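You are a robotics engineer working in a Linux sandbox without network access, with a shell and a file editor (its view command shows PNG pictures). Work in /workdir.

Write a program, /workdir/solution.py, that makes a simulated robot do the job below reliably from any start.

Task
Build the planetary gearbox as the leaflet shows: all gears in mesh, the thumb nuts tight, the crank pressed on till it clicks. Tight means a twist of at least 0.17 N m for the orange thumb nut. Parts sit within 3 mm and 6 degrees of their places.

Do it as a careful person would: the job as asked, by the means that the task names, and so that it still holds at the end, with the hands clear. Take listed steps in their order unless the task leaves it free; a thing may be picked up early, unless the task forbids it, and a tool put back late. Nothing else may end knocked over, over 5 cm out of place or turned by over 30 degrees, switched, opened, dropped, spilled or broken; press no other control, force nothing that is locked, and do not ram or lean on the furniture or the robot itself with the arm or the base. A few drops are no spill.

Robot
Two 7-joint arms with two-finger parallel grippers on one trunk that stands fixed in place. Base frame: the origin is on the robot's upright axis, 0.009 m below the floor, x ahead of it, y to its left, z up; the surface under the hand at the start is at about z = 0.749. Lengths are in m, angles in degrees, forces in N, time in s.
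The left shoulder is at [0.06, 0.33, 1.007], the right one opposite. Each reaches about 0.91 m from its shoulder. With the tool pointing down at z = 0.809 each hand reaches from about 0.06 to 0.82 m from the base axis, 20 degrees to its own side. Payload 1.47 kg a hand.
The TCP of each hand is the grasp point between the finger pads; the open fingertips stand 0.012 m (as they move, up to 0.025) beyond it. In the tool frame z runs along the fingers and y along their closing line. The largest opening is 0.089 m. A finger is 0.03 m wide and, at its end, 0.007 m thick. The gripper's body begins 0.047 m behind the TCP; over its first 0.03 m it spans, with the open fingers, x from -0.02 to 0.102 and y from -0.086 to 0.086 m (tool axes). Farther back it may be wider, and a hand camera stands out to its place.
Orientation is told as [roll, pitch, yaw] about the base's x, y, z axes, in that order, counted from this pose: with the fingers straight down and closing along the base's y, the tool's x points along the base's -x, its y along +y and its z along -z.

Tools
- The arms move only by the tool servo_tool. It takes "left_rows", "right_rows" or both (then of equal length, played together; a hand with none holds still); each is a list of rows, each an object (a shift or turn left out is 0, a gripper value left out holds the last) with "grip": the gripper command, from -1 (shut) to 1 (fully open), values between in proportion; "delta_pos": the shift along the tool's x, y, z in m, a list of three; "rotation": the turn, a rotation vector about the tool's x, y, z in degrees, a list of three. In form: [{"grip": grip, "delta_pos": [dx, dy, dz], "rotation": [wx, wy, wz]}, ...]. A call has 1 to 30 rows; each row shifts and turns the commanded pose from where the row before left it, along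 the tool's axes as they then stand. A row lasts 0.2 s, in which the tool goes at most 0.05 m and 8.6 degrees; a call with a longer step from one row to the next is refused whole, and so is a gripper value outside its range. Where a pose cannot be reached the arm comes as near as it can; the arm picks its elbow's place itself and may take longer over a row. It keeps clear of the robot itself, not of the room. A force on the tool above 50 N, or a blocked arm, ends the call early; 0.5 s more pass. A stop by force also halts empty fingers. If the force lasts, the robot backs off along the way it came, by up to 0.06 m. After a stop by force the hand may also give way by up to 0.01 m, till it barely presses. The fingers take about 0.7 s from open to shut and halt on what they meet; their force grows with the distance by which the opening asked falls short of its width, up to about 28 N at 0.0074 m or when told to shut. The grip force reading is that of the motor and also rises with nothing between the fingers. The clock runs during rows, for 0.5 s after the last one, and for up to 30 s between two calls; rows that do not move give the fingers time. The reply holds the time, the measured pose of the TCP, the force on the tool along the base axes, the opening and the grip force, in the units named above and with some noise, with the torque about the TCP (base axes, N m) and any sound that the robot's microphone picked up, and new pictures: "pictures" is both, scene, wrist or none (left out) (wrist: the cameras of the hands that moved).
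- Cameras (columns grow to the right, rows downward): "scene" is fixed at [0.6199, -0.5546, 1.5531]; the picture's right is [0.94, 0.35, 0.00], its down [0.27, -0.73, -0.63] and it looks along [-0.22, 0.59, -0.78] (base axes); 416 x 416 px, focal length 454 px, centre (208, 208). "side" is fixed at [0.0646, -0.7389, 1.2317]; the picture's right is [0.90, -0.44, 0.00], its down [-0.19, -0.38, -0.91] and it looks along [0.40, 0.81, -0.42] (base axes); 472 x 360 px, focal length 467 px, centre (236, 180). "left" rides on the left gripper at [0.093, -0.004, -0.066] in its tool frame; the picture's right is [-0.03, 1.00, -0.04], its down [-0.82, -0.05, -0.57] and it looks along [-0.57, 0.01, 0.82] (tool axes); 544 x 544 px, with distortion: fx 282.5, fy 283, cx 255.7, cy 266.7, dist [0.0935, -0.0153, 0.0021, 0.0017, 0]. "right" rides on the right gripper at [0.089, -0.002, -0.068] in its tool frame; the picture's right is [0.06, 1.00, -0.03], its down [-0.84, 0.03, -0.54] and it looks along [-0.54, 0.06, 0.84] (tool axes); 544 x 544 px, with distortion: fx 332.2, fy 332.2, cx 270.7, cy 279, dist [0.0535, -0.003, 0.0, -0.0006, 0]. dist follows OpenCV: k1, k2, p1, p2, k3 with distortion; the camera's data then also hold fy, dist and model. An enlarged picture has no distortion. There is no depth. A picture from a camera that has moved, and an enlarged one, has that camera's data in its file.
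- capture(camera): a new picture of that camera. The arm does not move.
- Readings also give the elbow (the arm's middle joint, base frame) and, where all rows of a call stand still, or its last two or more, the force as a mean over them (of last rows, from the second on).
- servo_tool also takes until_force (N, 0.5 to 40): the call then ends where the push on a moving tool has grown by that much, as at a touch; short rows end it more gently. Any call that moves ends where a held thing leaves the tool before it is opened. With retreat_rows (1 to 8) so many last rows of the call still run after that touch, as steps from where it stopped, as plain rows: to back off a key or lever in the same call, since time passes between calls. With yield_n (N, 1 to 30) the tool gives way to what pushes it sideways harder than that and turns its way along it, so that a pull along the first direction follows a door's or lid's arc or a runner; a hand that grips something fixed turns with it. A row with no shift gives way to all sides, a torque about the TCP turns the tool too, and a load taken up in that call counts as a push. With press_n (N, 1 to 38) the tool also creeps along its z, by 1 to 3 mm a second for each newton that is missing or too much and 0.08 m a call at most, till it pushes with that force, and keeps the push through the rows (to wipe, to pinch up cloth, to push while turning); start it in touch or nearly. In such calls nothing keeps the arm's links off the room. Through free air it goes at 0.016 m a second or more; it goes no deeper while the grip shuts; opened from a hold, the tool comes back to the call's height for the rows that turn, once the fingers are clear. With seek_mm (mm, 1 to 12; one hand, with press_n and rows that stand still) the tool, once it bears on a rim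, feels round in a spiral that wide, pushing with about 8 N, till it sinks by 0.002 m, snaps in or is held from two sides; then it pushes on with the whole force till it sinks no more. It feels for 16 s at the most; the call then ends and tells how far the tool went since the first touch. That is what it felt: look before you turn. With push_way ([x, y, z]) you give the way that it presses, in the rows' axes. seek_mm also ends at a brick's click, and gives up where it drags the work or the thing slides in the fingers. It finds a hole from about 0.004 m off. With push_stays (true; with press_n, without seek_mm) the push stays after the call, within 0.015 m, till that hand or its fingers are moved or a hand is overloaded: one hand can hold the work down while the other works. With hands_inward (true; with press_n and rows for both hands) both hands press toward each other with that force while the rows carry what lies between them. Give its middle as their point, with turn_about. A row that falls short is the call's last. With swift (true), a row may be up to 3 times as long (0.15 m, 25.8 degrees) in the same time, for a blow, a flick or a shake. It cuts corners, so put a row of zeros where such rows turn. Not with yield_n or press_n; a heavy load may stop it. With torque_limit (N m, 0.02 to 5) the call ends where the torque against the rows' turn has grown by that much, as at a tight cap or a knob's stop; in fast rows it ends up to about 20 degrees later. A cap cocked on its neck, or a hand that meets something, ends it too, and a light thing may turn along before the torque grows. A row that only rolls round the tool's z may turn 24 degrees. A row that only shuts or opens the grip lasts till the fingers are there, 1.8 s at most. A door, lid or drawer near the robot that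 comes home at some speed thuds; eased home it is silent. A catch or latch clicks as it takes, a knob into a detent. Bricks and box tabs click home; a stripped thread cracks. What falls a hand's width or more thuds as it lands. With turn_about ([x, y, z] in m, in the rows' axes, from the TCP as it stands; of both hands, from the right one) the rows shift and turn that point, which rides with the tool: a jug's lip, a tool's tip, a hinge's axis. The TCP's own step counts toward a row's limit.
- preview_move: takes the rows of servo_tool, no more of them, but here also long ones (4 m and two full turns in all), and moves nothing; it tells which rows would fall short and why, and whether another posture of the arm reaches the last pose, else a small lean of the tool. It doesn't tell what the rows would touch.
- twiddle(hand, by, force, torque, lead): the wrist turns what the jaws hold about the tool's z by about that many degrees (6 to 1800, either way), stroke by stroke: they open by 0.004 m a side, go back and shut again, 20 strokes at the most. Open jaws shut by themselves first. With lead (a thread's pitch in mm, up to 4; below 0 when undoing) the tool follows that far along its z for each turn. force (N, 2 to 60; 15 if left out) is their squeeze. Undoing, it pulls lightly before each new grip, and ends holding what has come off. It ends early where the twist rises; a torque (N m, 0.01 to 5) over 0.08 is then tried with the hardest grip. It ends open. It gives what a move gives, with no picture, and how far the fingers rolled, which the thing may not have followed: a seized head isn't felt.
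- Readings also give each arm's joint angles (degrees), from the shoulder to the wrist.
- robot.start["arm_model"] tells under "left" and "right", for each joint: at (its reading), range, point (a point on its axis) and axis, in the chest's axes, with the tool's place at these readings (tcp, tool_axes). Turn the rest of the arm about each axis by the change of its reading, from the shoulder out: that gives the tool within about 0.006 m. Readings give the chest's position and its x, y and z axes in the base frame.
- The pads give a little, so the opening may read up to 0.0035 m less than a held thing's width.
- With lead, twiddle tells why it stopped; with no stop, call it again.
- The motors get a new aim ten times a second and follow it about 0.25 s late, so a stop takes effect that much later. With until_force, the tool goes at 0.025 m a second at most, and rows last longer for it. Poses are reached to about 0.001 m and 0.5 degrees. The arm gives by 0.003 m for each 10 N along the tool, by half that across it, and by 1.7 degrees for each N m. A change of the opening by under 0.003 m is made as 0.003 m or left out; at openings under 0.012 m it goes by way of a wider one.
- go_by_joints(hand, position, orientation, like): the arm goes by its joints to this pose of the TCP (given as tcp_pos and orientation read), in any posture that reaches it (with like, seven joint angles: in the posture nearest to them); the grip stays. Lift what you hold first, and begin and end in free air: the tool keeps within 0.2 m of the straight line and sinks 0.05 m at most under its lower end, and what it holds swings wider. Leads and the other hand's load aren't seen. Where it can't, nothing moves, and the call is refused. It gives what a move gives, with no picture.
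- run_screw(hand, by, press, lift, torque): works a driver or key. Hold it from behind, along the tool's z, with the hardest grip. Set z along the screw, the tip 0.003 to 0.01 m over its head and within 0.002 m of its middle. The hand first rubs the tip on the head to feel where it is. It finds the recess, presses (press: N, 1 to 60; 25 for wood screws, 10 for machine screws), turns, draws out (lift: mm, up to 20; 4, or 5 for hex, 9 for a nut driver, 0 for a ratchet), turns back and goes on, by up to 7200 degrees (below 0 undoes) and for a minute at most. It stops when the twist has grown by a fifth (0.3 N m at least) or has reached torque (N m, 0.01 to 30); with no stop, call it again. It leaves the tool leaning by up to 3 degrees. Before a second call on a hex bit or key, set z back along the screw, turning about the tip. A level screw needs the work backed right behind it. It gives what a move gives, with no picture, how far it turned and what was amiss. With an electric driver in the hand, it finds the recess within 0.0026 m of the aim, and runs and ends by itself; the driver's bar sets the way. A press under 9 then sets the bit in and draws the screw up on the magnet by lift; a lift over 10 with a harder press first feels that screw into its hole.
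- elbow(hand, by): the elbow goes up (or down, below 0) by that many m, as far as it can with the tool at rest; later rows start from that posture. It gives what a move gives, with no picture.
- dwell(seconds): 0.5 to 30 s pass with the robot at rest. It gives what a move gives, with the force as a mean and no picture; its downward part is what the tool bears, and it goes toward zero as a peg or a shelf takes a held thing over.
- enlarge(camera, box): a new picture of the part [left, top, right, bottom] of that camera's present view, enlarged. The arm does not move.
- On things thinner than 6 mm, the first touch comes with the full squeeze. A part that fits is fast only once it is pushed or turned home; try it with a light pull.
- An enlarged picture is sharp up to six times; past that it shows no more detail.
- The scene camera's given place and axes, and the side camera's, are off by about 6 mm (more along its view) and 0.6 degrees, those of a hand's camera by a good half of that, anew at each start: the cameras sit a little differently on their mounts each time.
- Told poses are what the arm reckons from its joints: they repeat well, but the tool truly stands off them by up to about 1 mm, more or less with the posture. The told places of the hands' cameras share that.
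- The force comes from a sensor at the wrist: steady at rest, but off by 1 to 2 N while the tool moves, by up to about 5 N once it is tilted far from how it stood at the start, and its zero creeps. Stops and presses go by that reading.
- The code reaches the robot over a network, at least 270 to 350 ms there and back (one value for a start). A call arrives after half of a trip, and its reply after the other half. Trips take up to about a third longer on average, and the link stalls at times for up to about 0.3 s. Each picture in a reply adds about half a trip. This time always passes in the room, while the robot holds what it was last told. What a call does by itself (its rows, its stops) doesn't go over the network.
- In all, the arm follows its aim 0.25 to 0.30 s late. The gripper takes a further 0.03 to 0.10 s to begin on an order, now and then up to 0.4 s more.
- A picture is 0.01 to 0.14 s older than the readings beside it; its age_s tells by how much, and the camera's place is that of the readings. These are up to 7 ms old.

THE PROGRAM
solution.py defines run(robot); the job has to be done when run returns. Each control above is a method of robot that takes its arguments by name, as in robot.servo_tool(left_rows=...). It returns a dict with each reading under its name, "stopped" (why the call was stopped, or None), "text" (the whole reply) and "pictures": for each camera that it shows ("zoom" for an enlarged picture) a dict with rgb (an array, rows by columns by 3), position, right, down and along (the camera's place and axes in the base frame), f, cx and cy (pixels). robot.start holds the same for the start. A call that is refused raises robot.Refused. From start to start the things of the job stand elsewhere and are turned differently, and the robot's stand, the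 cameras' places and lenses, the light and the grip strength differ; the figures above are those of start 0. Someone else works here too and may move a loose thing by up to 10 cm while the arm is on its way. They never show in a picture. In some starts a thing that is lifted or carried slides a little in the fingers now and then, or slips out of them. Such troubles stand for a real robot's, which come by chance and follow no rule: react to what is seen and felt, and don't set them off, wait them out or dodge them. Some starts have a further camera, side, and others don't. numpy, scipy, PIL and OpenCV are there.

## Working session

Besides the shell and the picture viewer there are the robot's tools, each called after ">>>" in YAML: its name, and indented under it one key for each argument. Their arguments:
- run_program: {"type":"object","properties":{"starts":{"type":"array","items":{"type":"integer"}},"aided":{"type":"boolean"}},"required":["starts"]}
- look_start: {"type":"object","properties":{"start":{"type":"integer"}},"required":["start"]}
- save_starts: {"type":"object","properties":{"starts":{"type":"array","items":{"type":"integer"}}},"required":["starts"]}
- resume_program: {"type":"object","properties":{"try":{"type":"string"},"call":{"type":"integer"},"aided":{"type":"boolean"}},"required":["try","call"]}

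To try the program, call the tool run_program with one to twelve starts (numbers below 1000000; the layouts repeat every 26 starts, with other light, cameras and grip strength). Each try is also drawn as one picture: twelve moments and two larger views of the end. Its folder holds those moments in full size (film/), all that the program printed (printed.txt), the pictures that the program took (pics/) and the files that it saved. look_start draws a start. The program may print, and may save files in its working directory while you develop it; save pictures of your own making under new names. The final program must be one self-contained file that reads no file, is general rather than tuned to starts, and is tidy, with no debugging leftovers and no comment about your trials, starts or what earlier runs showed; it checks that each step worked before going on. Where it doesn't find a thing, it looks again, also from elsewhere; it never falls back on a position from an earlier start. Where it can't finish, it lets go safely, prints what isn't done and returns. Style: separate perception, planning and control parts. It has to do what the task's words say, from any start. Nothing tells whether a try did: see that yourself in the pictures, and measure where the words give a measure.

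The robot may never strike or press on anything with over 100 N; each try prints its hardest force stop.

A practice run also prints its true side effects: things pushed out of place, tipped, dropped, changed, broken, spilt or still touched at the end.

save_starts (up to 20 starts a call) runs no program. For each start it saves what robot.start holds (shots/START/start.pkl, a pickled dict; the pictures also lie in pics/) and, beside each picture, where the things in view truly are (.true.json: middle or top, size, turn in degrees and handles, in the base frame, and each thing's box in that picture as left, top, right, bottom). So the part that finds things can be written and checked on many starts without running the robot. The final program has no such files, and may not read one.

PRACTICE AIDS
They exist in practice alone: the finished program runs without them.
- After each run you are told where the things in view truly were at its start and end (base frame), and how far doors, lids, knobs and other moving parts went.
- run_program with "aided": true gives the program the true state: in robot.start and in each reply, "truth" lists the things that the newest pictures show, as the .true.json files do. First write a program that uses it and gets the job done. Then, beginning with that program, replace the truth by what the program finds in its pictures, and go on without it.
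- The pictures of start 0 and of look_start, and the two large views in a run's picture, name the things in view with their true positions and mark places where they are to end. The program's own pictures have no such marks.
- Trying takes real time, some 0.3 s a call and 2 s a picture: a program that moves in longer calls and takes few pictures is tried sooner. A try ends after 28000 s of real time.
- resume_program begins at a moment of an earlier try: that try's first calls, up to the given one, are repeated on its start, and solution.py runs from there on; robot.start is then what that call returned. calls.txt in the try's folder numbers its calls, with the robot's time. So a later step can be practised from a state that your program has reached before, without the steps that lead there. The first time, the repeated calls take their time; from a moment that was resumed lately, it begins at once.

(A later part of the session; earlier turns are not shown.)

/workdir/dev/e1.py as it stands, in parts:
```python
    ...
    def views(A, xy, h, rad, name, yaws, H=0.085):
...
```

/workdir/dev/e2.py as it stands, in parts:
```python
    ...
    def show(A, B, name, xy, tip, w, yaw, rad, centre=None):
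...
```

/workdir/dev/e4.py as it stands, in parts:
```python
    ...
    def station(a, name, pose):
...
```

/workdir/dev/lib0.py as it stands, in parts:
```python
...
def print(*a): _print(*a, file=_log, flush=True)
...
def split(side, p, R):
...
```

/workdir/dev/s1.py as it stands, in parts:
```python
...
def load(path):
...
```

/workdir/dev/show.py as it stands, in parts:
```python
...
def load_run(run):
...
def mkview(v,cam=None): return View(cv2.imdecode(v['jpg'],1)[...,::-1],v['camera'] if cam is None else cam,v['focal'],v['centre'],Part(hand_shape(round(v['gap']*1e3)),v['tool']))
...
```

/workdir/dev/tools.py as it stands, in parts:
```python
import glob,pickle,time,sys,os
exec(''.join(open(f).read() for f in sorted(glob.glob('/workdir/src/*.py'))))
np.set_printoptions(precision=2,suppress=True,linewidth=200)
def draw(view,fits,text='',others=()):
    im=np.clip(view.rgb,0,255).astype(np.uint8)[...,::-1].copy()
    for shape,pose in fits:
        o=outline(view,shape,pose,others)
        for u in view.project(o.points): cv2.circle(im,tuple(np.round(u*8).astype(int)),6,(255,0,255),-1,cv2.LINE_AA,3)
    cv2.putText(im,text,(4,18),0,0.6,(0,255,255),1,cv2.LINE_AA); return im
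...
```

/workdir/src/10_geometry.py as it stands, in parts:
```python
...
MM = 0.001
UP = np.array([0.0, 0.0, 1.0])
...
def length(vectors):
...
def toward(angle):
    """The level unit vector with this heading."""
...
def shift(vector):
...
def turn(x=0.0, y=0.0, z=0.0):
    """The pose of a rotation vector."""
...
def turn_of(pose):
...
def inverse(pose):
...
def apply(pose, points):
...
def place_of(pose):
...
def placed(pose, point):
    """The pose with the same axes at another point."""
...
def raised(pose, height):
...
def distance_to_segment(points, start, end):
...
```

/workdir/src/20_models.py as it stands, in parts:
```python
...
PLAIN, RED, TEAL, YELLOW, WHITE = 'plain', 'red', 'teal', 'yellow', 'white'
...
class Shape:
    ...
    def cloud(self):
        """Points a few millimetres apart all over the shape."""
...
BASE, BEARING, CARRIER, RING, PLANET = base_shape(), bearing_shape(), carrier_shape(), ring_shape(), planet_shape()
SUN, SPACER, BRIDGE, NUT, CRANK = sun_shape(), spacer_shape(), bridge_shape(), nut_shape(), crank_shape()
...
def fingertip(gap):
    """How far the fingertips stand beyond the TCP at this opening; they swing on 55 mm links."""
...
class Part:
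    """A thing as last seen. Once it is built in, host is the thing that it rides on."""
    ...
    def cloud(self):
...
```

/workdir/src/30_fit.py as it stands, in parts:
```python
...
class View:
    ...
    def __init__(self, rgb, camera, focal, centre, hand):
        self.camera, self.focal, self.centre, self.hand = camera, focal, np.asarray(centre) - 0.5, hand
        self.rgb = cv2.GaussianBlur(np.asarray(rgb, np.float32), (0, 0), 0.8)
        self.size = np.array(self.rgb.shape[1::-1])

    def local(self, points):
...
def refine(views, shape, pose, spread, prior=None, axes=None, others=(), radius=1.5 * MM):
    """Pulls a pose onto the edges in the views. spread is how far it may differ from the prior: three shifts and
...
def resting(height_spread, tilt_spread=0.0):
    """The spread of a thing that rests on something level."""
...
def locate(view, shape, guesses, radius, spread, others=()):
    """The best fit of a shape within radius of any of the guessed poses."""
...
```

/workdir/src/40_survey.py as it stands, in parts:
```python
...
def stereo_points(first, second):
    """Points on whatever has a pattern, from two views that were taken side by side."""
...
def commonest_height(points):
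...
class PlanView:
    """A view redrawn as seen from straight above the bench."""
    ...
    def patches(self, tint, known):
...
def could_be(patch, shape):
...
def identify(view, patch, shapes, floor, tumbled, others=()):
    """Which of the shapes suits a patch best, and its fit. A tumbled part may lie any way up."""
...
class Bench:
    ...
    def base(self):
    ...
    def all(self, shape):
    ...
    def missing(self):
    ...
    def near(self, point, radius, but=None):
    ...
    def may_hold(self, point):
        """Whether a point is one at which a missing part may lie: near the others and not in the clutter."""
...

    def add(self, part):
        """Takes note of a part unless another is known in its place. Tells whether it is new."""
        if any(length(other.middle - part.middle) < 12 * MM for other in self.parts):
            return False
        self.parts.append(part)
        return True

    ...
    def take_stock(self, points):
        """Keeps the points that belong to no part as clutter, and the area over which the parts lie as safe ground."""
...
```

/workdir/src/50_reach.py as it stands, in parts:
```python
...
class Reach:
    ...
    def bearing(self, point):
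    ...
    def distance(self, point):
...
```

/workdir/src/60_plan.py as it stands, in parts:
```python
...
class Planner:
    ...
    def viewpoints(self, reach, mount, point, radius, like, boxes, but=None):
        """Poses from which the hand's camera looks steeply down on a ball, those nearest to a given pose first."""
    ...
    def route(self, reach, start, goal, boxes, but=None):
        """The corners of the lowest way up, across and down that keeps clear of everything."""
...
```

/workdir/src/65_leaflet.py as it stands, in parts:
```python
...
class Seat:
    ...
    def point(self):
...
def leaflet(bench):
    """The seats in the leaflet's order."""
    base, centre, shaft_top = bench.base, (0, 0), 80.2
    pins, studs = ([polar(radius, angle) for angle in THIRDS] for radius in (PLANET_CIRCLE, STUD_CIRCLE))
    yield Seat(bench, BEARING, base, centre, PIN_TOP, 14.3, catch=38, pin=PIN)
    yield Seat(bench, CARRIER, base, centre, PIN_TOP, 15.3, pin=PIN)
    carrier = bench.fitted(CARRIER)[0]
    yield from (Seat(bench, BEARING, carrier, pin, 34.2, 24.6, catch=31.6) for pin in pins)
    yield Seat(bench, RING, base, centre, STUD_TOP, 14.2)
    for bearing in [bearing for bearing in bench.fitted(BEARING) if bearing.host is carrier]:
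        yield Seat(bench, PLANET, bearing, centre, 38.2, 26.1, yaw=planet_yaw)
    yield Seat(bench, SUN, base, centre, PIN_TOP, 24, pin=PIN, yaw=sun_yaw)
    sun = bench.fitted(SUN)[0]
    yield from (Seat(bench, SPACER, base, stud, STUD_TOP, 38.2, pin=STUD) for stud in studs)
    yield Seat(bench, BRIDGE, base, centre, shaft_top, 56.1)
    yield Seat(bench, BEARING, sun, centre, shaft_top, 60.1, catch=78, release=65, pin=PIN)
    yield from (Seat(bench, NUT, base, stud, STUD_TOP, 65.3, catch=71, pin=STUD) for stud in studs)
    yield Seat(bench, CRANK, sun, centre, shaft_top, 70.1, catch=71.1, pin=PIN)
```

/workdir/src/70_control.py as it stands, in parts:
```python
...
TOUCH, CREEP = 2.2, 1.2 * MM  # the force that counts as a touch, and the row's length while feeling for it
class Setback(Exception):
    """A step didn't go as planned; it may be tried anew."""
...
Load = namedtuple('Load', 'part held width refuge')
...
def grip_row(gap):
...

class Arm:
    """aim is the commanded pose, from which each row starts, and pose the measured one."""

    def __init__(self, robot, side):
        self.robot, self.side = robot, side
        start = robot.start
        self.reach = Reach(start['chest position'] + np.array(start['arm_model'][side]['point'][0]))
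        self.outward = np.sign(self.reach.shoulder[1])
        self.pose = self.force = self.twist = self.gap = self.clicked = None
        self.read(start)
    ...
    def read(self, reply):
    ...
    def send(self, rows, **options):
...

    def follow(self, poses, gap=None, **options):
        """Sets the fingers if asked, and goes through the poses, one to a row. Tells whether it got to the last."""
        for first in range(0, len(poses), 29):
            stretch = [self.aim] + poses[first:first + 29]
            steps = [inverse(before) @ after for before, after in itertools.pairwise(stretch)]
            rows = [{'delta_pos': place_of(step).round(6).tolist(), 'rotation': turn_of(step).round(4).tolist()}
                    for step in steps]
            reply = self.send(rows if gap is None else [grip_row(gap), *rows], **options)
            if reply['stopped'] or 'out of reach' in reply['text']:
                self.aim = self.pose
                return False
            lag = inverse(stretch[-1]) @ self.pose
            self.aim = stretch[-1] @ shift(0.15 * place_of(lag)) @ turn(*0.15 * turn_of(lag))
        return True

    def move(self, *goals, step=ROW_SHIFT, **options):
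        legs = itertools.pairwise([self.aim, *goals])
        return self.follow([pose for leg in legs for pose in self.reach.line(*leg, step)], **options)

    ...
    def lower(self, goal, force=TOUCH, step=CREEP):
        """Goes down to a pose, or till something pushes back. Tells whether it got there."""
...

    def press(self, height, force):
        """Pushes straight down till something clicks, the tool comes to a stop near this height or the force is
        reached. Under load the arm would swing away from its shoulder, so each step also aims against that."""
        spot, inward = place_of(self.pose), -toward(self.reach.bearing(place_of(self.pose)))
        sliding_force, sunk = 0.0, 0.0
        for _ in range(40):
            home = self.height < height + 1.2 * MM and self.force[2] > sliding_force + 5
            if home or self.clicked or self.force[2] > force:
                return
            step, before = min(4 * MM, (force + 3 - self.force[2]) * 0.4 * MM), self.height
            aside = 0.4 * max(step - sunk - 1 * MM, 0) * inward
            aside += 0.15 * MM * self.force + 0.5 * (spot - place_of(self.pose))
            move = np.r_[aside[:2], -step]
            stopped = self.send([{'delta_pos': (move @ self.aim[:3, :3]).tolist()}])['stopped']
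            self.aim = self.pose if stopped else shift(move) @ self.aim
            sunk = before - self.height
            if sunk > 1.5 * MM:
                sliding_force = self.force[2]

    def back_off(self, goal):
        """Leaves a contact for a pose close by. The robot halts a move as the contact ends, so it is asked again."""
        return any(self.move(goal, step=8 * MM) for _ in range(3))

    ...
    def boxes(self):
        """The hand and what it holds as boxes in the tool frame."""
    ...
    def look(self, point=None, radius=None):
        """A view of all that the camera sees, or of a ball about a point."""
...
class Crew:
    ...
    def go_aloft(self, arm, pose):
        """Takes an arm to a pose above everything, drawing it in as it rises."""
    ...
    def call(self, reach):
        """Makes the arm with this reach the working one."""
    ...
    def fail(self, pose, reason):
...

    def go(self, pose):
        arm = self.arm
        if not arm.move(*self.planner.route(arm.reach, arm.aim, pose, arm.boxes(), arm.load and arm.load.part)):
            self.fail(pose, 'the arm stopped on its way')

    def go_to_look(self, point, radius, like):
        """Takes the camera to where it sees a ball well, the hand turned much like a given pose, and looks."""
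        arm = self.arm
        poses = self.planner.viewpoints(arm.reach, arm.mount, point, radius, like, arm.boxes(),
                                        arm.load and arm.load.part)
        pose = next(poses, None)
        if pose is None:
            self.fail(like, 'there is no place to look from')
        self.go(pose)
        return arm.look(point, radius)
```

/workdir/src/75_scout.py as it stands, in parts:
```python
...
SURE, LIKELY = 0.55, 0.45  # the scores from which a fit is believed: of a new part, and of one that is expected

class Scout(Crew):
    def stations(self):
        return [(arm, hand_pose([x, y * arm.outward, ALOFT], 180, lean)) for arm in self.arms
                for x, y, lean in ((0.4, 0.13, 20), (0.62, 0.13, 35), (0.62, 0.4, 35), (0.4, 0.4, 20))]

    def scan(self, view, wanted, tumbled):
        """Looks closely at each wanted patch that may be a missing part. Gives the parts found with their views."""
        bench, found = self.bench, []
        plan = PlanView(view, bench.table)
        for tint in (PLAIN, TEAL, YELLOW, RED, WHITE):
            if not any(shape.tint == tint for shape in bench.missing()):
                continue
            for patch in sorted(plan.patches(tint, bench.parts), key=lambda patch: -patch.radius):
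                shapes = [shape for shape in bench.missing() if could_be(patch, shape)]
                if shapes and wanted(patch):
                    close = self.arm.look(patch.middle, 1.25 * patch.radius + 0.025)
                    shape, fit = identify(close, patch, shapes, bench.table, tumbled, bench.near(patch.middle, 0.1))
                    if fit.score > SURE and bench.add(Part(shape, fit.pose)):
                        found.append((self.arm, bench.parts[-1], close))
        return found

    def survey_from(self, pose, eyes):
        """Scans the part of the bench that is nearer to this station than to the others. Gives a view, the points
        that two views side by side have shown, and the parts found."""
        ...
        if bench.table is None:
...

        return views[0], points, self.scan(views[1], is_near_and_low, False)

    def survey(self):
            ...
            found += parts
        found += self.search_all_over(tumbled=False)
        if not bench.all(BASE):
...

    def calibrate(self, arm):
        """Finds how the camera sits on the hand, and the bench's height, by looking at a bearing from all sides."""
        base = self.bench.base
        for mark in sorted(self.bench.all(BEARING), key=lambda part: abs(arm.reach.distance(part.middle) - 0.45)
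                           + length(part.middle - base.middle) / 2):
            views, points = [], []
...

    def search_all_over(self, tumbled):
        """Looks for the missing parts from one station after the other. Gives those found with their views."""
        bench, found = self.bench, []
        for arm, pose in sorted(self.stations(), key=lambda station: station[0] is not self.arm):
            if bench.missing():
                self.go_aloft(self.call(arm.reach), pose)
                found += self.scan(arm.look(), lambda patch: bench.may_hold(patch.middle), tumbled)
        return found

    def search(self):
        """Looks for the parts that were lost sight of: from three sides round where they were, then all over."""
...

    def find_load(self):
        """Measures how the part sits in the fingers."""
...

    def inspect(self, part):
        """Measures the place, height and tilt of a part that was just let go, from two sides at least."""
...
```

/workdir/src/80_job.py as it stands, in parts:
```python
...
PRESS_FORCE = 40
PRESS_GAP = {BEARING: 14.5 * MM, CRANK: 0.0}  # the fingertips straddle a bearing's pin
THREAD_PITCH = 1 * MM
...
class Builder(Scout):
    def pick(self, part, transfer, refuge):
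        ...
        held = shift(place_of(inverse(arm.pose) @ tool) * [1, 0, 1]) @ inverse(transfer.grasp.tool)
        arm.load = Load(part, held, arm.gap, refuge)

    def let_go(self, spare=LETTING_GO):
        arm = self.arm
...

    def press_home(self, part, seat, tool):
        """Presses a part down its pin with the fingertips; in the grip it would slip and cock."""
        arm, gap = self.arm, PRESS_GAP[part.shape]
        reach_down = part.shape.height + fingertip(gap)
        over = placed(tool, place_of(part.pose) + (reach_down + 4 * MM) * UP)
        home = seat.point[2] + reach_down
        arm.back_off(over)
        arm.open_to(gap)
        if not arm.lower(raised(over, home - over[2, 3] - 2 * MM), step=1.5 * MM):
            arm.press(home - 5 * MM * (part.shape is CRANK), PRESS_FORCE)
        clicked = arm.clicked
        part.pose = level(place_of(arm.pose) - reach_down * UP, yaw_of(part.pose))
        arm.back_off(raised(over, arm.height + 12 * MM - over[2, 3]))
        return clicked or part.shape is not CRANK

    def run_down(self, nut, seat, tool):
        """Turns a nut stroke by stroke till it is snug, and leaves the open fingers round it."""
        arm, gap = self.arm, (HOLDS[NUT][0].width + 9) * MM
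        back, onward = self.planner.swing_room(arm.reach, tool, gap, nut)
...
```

View /workdir/v/a.png

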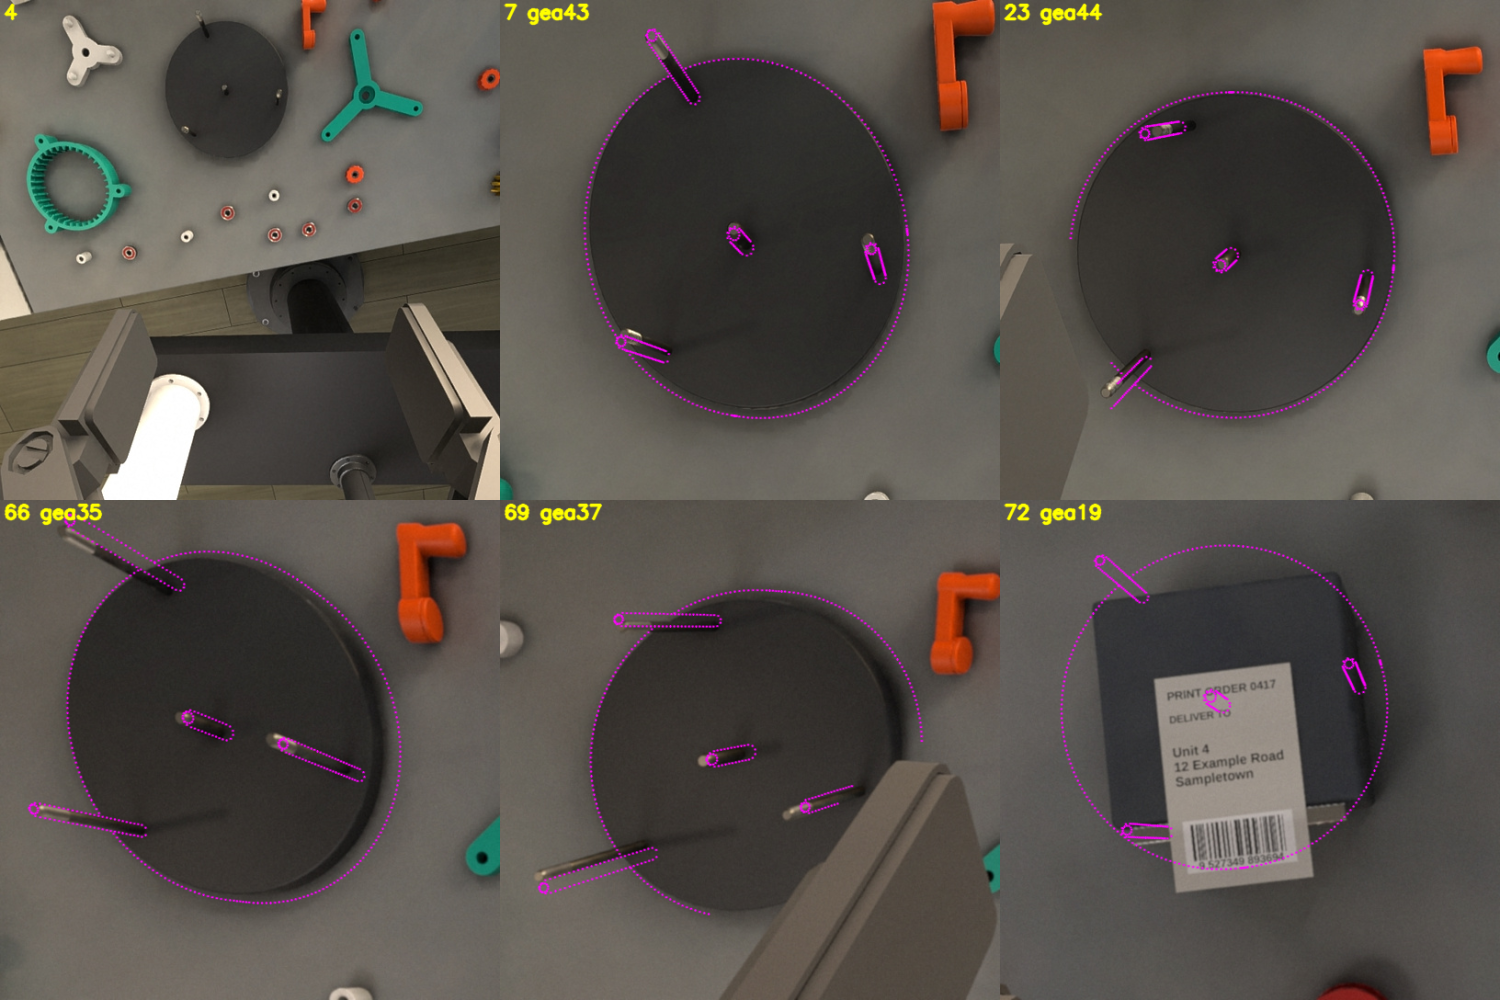

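```bash
cd /workdir && python3 - <<'E'
exec(open('/workdir/dev/show.py').read().split("if __name__")[0])
for s in range(6):
    V,F,S=load_run('027_start%d'%s)
    wide=[i for i in V if V[i]['focal']<400 and i<70]
    t=[x for x in V[wide[0]]['truth'] if 'earing' in x['name']][0]
    if s==0: print(t)
    tab=[v for k,v in t.items() if isinstance(v,list) and len(v)==3][0][2]-.0035
    out=[]
    for a,b in zip(wide,wide[1:]):
        if b-a==2 and abs(length(V[a]['camera'][:3,3]-V[b]['camera'][:3,3])-.05)<.005:
            p=stereo_points(mkview(V[a]),mkview(V[b])); z=p[:,2]; c=commonest_height(p); n=z[(z>c-.03)&(z<c+.01)]
            out.append('%d:%.0f/%.0f'%(len(p)//100,(c-tab)*1e3,(np.percentile(n,10)-tab)*1e3 if len(n) else 99))
    print(s,*out)
E
```

```text
{'name': 'red bearing', 'centre': [0.481, -0.103, 0.753], 'size': [0.022, 0.022, 0.007], 'yaw': 104.0, 'tilt': 0, 'foot_top_z': [0.749, 0.756]}
0 213:12/5 335:2/-0 208:2/0 202:8/4 143:0/-12 172:0/-7 66:-2/-6 135:4/-3
1 185:-2/-5 277:2/-1 210:-2/-4 196:2/-3 172:8/0 307:10/4 211:10/-0 132:12/2
2 167:3/-3 324:-1/-4 295:-1/-7 178:3/-8 145:-1/-6 247:-3/-21 143:-3/-27 154:-1/-7
3 219:3/-1 296:-1/-4 204:-3/-8 170:-1/-5 140:5/-1 349:9/1 141:1/-3 148:7/-1
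4 270:2/-9 244:-4/-11 160:-12/-15 265:-8/-12 155:8/2 225:-2/-6 75:8/-2
5 155:21/6 291:17/8 349:21/2 169:5/1 122:5/-4 179:-1/-13 127:7/-13 104:7/-4
```

```bash
cd /workdir && cat dev/sub.py && python3 - <<'E'
exec(open('/workdir/dev/sub.py').read())
import re
def between(f,a,b,new):
    p='/workdir/src/'+f; s=open(p).read(); i=s.index(a); j=s.index(b,i); open(p,'w').write(s[:i]+new+s[j:])
open('/workdir/dev/sub.py','w').write('''import glob
def _p(f): return glob.glob('/workdir/src/%s*'%f)[0] if '/' not in f else f
def sub(f,a,b):
    p=_p(f); s=open(p).read(); assert s.count(a)==1,(s.count(a),a); open(p,'w').write(s.replace(a,b))
def between(f,a,b,new):
    """replaces from a up to (not including) b"""
    p=_p(f); s=open(p).read(); assert s.count(a)==1,(s.count(a),a); i=s.index(a); j=s.index(b,i+1) if b else len(s); open(p,'w').write(s[:i]+new+s[j:])
''')
E
python3 - <<'E'
exec(open('/workdir/dev/sub.py').read())
sub('70','''class Arm:
    """aim is''','''def rows_along(start, poses):
    """The rows through some poses, and the pose in which they truly end, for the robot rounds each row."""
    rows = []
    for pose in poses:
        step = inverse(start) @ pose
        move, rotation = place_of(step).round(4), turn_of(step).round(2)
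        rows.append({'delta_pos': move.tolist(), 'rotation': rotation.tolist()})
        start = start @ shift(move) @ turn(*rotation)
    return rows, start


class Arm:
    """aim is''')
between('70','    def follow(','    def move(','''    def follow(self, poses, gap=None, **options):
        """Sets the fingers if asked, and goes through the poses, one to a row. Tells whether it got to the last."""
        for first in range(0, len(poses), 29):
            rows, end = rows_along(self.aim, poses[first:first + 29])
            reply = self.send(rows if gap is None else [grip_row(gap), *rows], **options)
            if reply['stopped'] or 'out of reach' in reply['text']:
                self.aim = self.pose
                return False
            lag = inverse(end) @ self.pose
            share = np.clip(length(place_of(lag)) / (8 * MM), 0.1, 1) * (length(self.force) < TOUCH)
            self.aim = end @ shift(share * place_of(lag)) @ turn(*share * turn_of(lag))
        return True

''')
between('70','    def press(','    def back_off(','''    def press(self, height, force):
        """Pushes straight down till something clicks, the tool meets a stop near this height or the force is
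        reached. Under load the arm would swing away from its shoulder and tilt, so each step aims against that."""
        start, inward, sunk = self.aim, -toward(self.reach.bearing(place_of(self.pose))), 0.0
        for _ in range(40):
            before, pushed = self.height, self.force[2]
            step = min(3 * MM if before < height + 3 * MM else 4 * MM, (force + 3 - pushed) * 0.4 * MM)
            aside = 0.4 * max(step - sunk - 1 * MM, 0) * inward
            aside += 0.15 * MM * self.force + 0.5 * (place_of(start) - place_of(self.pose))
            righted = turn(*0.7 * turn_of(start @ inverse(self.pose))) @ self.aim
            went = self.follow([placed(righted, place_of(self.aim) + np.r_[aside[:2], -step])])
            sunk = before - self.height
            home = self.height < height + (1.2 if sunk < 0.5 * MM else 0.1) * MM and self.force[2] > pushed + 2.5
            if home or not went or self.clicked or self.force[2] > force:
                return

''')
between('80','    def press_home(','    def run_down(','''    def press_home(self, part, seat, tool):
        """Presses a part down its pin with the fingertips; in the grip it would slip and cock. The fingers come to
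        their gap by opening, or they would take the load for a grasp and squeeze."""
        arm, gap = self.arm, PRESS_GAP[part.shape]
        reach_down = part.shape.height + fingertip(gap)
        over = placed(tool, place_of(part.pose) + (reach_down + 4 * MM) * UP)
        home = seat.point[2] + reach_down
        arm.back_off(over)
        arm.send([grip_row(max(gap - 3.5 * MM, 0)), grip_row(gap)])
        if not arm.lower(raised(over, home - over[2, 3] - 2 * MM), step=1.5 * MM):
            home += np.clip(arm.height - reach_down - part.pose[2, 3], -2 * MM, 2 * MM)
            arm.press(home - 5 * MM * (part.shape is CRANK), PRESS_FORCE)
        clicked = arm.clicked
        part.pose = raised(part.pose, seat.point[2] + max(arm.height - home, 0) - part.pose[2, 3])
        arm.back_off(raised(over, arm.height + 12 * MM - over[2, 3]))
        return clicked or part.shape is not CRANK

''')
sub('80','BEARING: 14.5 * MM','BEARING: 15.5 * MM')
sub('65','34.2, 24.6, catch=31.6','34.2, 24.6, catch=31')
sub('80','''        arm.load = Load(part, held, arm.gap, refuge)
''','''        arm.load = Load(part, held, arm.gap, refuge)
        self.find_load(AS_GRASPED)
''')
between('75','    def find_load(','    def inspect(','''    def find_load(self, spread=AS_CARRIED):
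        """Measures how the part sits in the fingers."""
        arm = self.arm
        shape, axes, expected = arm.load.part.shape, arm.pose[:3, :3], arm.pose @ arm.load.held
        if not arm.holding:
            raise Setback(f'the {shape.name} has left the fingers')
        view = arm.look(apply(expected, shape.middle), shape.radius + 10 * MM)
        others = self.bench.near(place_of(expected), 0.2, arm.load.part)
        fit = refine([view], shape, expected, spread, axes=axes, others=others, radius=2 * MM)
        if fit.score < 0.7:
            pivot = shift(apply(arm.pose, (fingertip(arm.gap) - 4 * MM) * UP))
            guesses = [raised(pivot @ turn(*angle * axes[:, 1]) @ inverse(pivot) @ expected, -drop * MM)
                       for angle, drop in itertools.product((-14, -7, 0, 7, 14), (0, 3, 6))]
            slid = max((refine([view], shape, rough.pose, AS_SLID, expected, axes, others)
                        for rough in search(view, shape, guesses, 6 * MM, others)[:3]), key=lambda fit: fit.score)
            fit = slid if slid.score > fit.score + 0.1 else fit
        if fit.score < LIKELY:
            raise Setback(f'the {shape.name} sits badly in the fingers')
        arm.load = arm.load._replace(held=inverse(arm.pose) @ fit.pose)

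''')
sub('75','''

class Scout(''','''
# How far a held part may be from where it is thought to be: three shifts and three turns in the tool's axes.
AS_GRASPED = np.array([0.6 * MM, 0.6 * MM, 0.5 * MM, 0.5, 0.5, 4])
AS_CARRIED = np.array([0.2 * MM, 0.4 * MM, 1.5 * MM, 0.3, 2, 2])
AS_SLID = np.array([1.5 * MM, 1 * MM, 5 * MM, 1, 10, 6])


class Scout(''')
between('75','        found += self.search_all_over(tumbled=False)','    def calibrate(','''        bench.take_stock(np.vstack([points for _, _, points in clouds]))
        for arm in sorted(self.arms, key=lambda arm: arm is not self.arm):
            self.calibrate(self.call(arm.reach))
        self.call(self.arm.reach)
        for arm, part, view in found:
            view.camera = view.camera @ arm.mount_error
            guess = raised(part.pose, bench.table - part.cloud[:, 2].min())
            fit = locate(view, part.shape, [guess], 15 * MM, resting(0.1 * MM, 0 if part.upright else 5))
            part.pose = fit.pose if fit.score > SURE else guess
        self.search_all_over(tumbled=False)
        if not bench.all(BASE):
            raise Setback('the base is nowhere to be seen')
        bench.take_stock(np.vstack([apply(view.camera @ arm.mount_error @ inverse(view.camera), points)
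                                    for arm, view, points in clouds]))

''')
E
grep -n "may_hold" src/*.py
```

```text
def sub(f,a,b):
    f='/workdir/'+f if f[0]!='/' else f
    s=open(f).read(); assert s.count(a)==1,(f,a,s.count(a)); open(f,'w').write(s.replace(a,b))
src/40_survey.py:177:    def may_hold(self, point):
src/75_scout.py:104:                found += self.scan(arm.look(), lambda patch: bench.may_hold(patch.middle), tumbled)
src/75_scout.py:115:                self.scan(view if yaw == 0 else arm.look(), lambda patch: bench.may_hold(patch.middle), True)
```

```bash
cd /workdir && python3 - <<'E'
exec(open('/workdir/dev/sub.py').read())
between('40','    def may_hold(','    def add(','''    def is_screened(self, eye, point):
        """Whether the clutter stands at a point or between it and the eye."""
        return distance_to_segment(self.clutter, eye, point).min(initial=1) < 12 * MM

''')
sub('75','''        bench.take_stock(np.vstack([points for _, _, points in clouds]))
''','''        if not bench.all(BEARING):
            raise Setback('the bearings are nowhere to be seen')
        bench.take_stock(np.vstack([points for _, _, points in clouds]))
''')
sub('75','''        base = self.bench.base
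        for mark in sorted(self.bench.all(BEARING), key=lambda part: abs(arm.reach.distance(part.middle) - 0.45)
                           + length(part.middle - base.middle) / 2):''','''        work = (self.bench.all(BASE) + self.bench.parts)[0].middle
        for mark in sorted(self.bench.all(BEARING), key=lambda part: abs(arm.reach.distance(part.middle) - 0.45)
                           + length(part.middle - work) / 2):''')
between('75','    def scan(','    def survey_from(','''    def scan(self, view, tumbled, wanted=None):
        """Looks closely at each patch that may be a missing part. Gives the parts found with their views."""
        bench, found = self.bench, []
        plan = PlanView(view, bench.table)

        def is_in_the_open(patch):
            return bench.near(patch.middle, 0.25) and not (tumbled and bench.is_screened(view.eye, patch.middle))

        for tint in (PLAIN, TEAL, YELLOW, RED, WHITE):
            if not any(shape.tint == tint for shape in bench.missing()):
                continue
            for patch in sorted(plan.patches(tint, bench.parts), key=lambda patch: -patch.radius):
                shapes = [shape for shape in bench.missing() if could_be(patch, shape)]
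                if shapes and (wanted or is_in_the_open)(patch):
                    close = self.arm.look(patch.middle, 1.25 * patch.radius + 0.025)
                    shape, fit = identify(close, patch, shapes, bench.table, tumbled, bench.near(patch.middle, 0.1))
                    if fit.score > SURE and bench.add(Part(shape, fit.pose)):
                        found.append((self.arm, bench.parts[-1], close))
        return found

''')
sub('75','self.scan(views[1], is_near_and_low, False)','self.scan(views[1], False, is_near_and_low)')
between('75','    def search_all_over(','    def search(','''    def search_all_over(self, tumbled):
        """Looks for the missing parts from one station after the other."""
        for arm, pose in sorted(self.stations(), key=lambda station: station[0] is not self.arm):
            if self.bench.missing():
                self.go_aloft(self.call(arm.reach), pose)
                self.scan(arm.look(), tumbled)

''')
sub('75','self.scan(view if yaw == 0 else arm.look(), lambda patch: bench.may_hold(patch.middle), True)','self.scan(view if yaw == 0 else arm.look(), tumbled=True)')
sub('30','''        self.size = np.array(self.rgb.shape[1::-1])
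''','''        self.size, self.eye = np.array(self.rgb.shape[1::-1]), place_of(camera)
''')
import re
for f in ('30','40'):
    p=_p(f); s=open(p).read(); s=re.sub(r'place_of\((view|self|second|left|right)\.camera\)',r'\1.eye',s); open(p,'w').write(s)
between('70','    def go(self','','''    def go(self, pose):
        arm = self.arm
        went = arm.move(*self.planner.route(arm.reach, arm.aim, pose, arm.boxes(), arm.load and arm.load.part))
        if arm.load and not arm.holding:
            raise Setback(f'the {arm.load.part.shape.name} has left the fingers')
        if not went and length(place_of(arm.pose) - place_of(pose)) > 5 * MM:
            self.fail(pose, 'the arm stopped on its way')

    def go_to_look(self, point, radius, like):
        """Takes the camera to where it sees a ball well, the hand turned much like a given pose, and looks."""
        arm = self.arm
        poses = self.planner.viewpoints(arm.reach, arm.mount, point, radius, like, arm.boxes(),
                                        arm.load and arm.load.part)
        pose = next(poses, None)
        if pose is None:
            self.fail(like, 'there is no place to look from')
        self.go(pose)
        return arm.look(point, radius)


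''')
E
grep -h "out of reach" runs/027_start*/log.txt | cut -c1-420
```

```text
475/716      servo l 7  [451.6 -91.3 270. ] [-0.1  0.1 60.4] F [-0.7 -0.2 -0.3] T0.00 gap21.8 left hand out of reach, approached as far as the arm can: row 5 (row 5: joint 1 at its end (1 is at the shoulder); short by 0.01 m and 4.0 degrees)
492/746      servo l 13  [484.6 -79.5 258.1] [ 0.   0.1 77.5] F [ 0.2 -0.1 -0.2] T0.01 gap21.5 left hand out of reach, approached as far as the arm can: row 8 (row 8: joint 1 at its end (1 is at the shoulder); short by 0.01 m and 6.0 degrees)
```

```bash
cd /workdir && python3 - <<'E'
exec(open('/workdir/dev/sub.py').read())
sub('30','''        self.size, self.eye = np.array(self.rgb.shape[1::-1]), place_of(camera)
''','''        self.size = np.array(self.rgb.shape[1::-1])

    @property
    def eye(self):
        return place_of(self.camera)
''')
sub('70','''            if reply['stopped'] or 'out of reach' in reply['text']:
                self.aim = self.pose
                return False
            lag = inverse(end) @ self.pose
''','''            lag = inverse(end) @ self.pose
            is_short = length(place_of(lag)) > 3 * MM or length(turn_of(lag)) > 1
            if reply['stopped'] or (is_short and 'out of reach' in reply['text']):
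                self.aim = self.pose
                return False
''')
sub('70','if not went and length(place_of(arm.pose) - place_of(pose)) > 5 * MM:','if not went:')
E
python3 dev/mk.py
```

```text
(no output)
```

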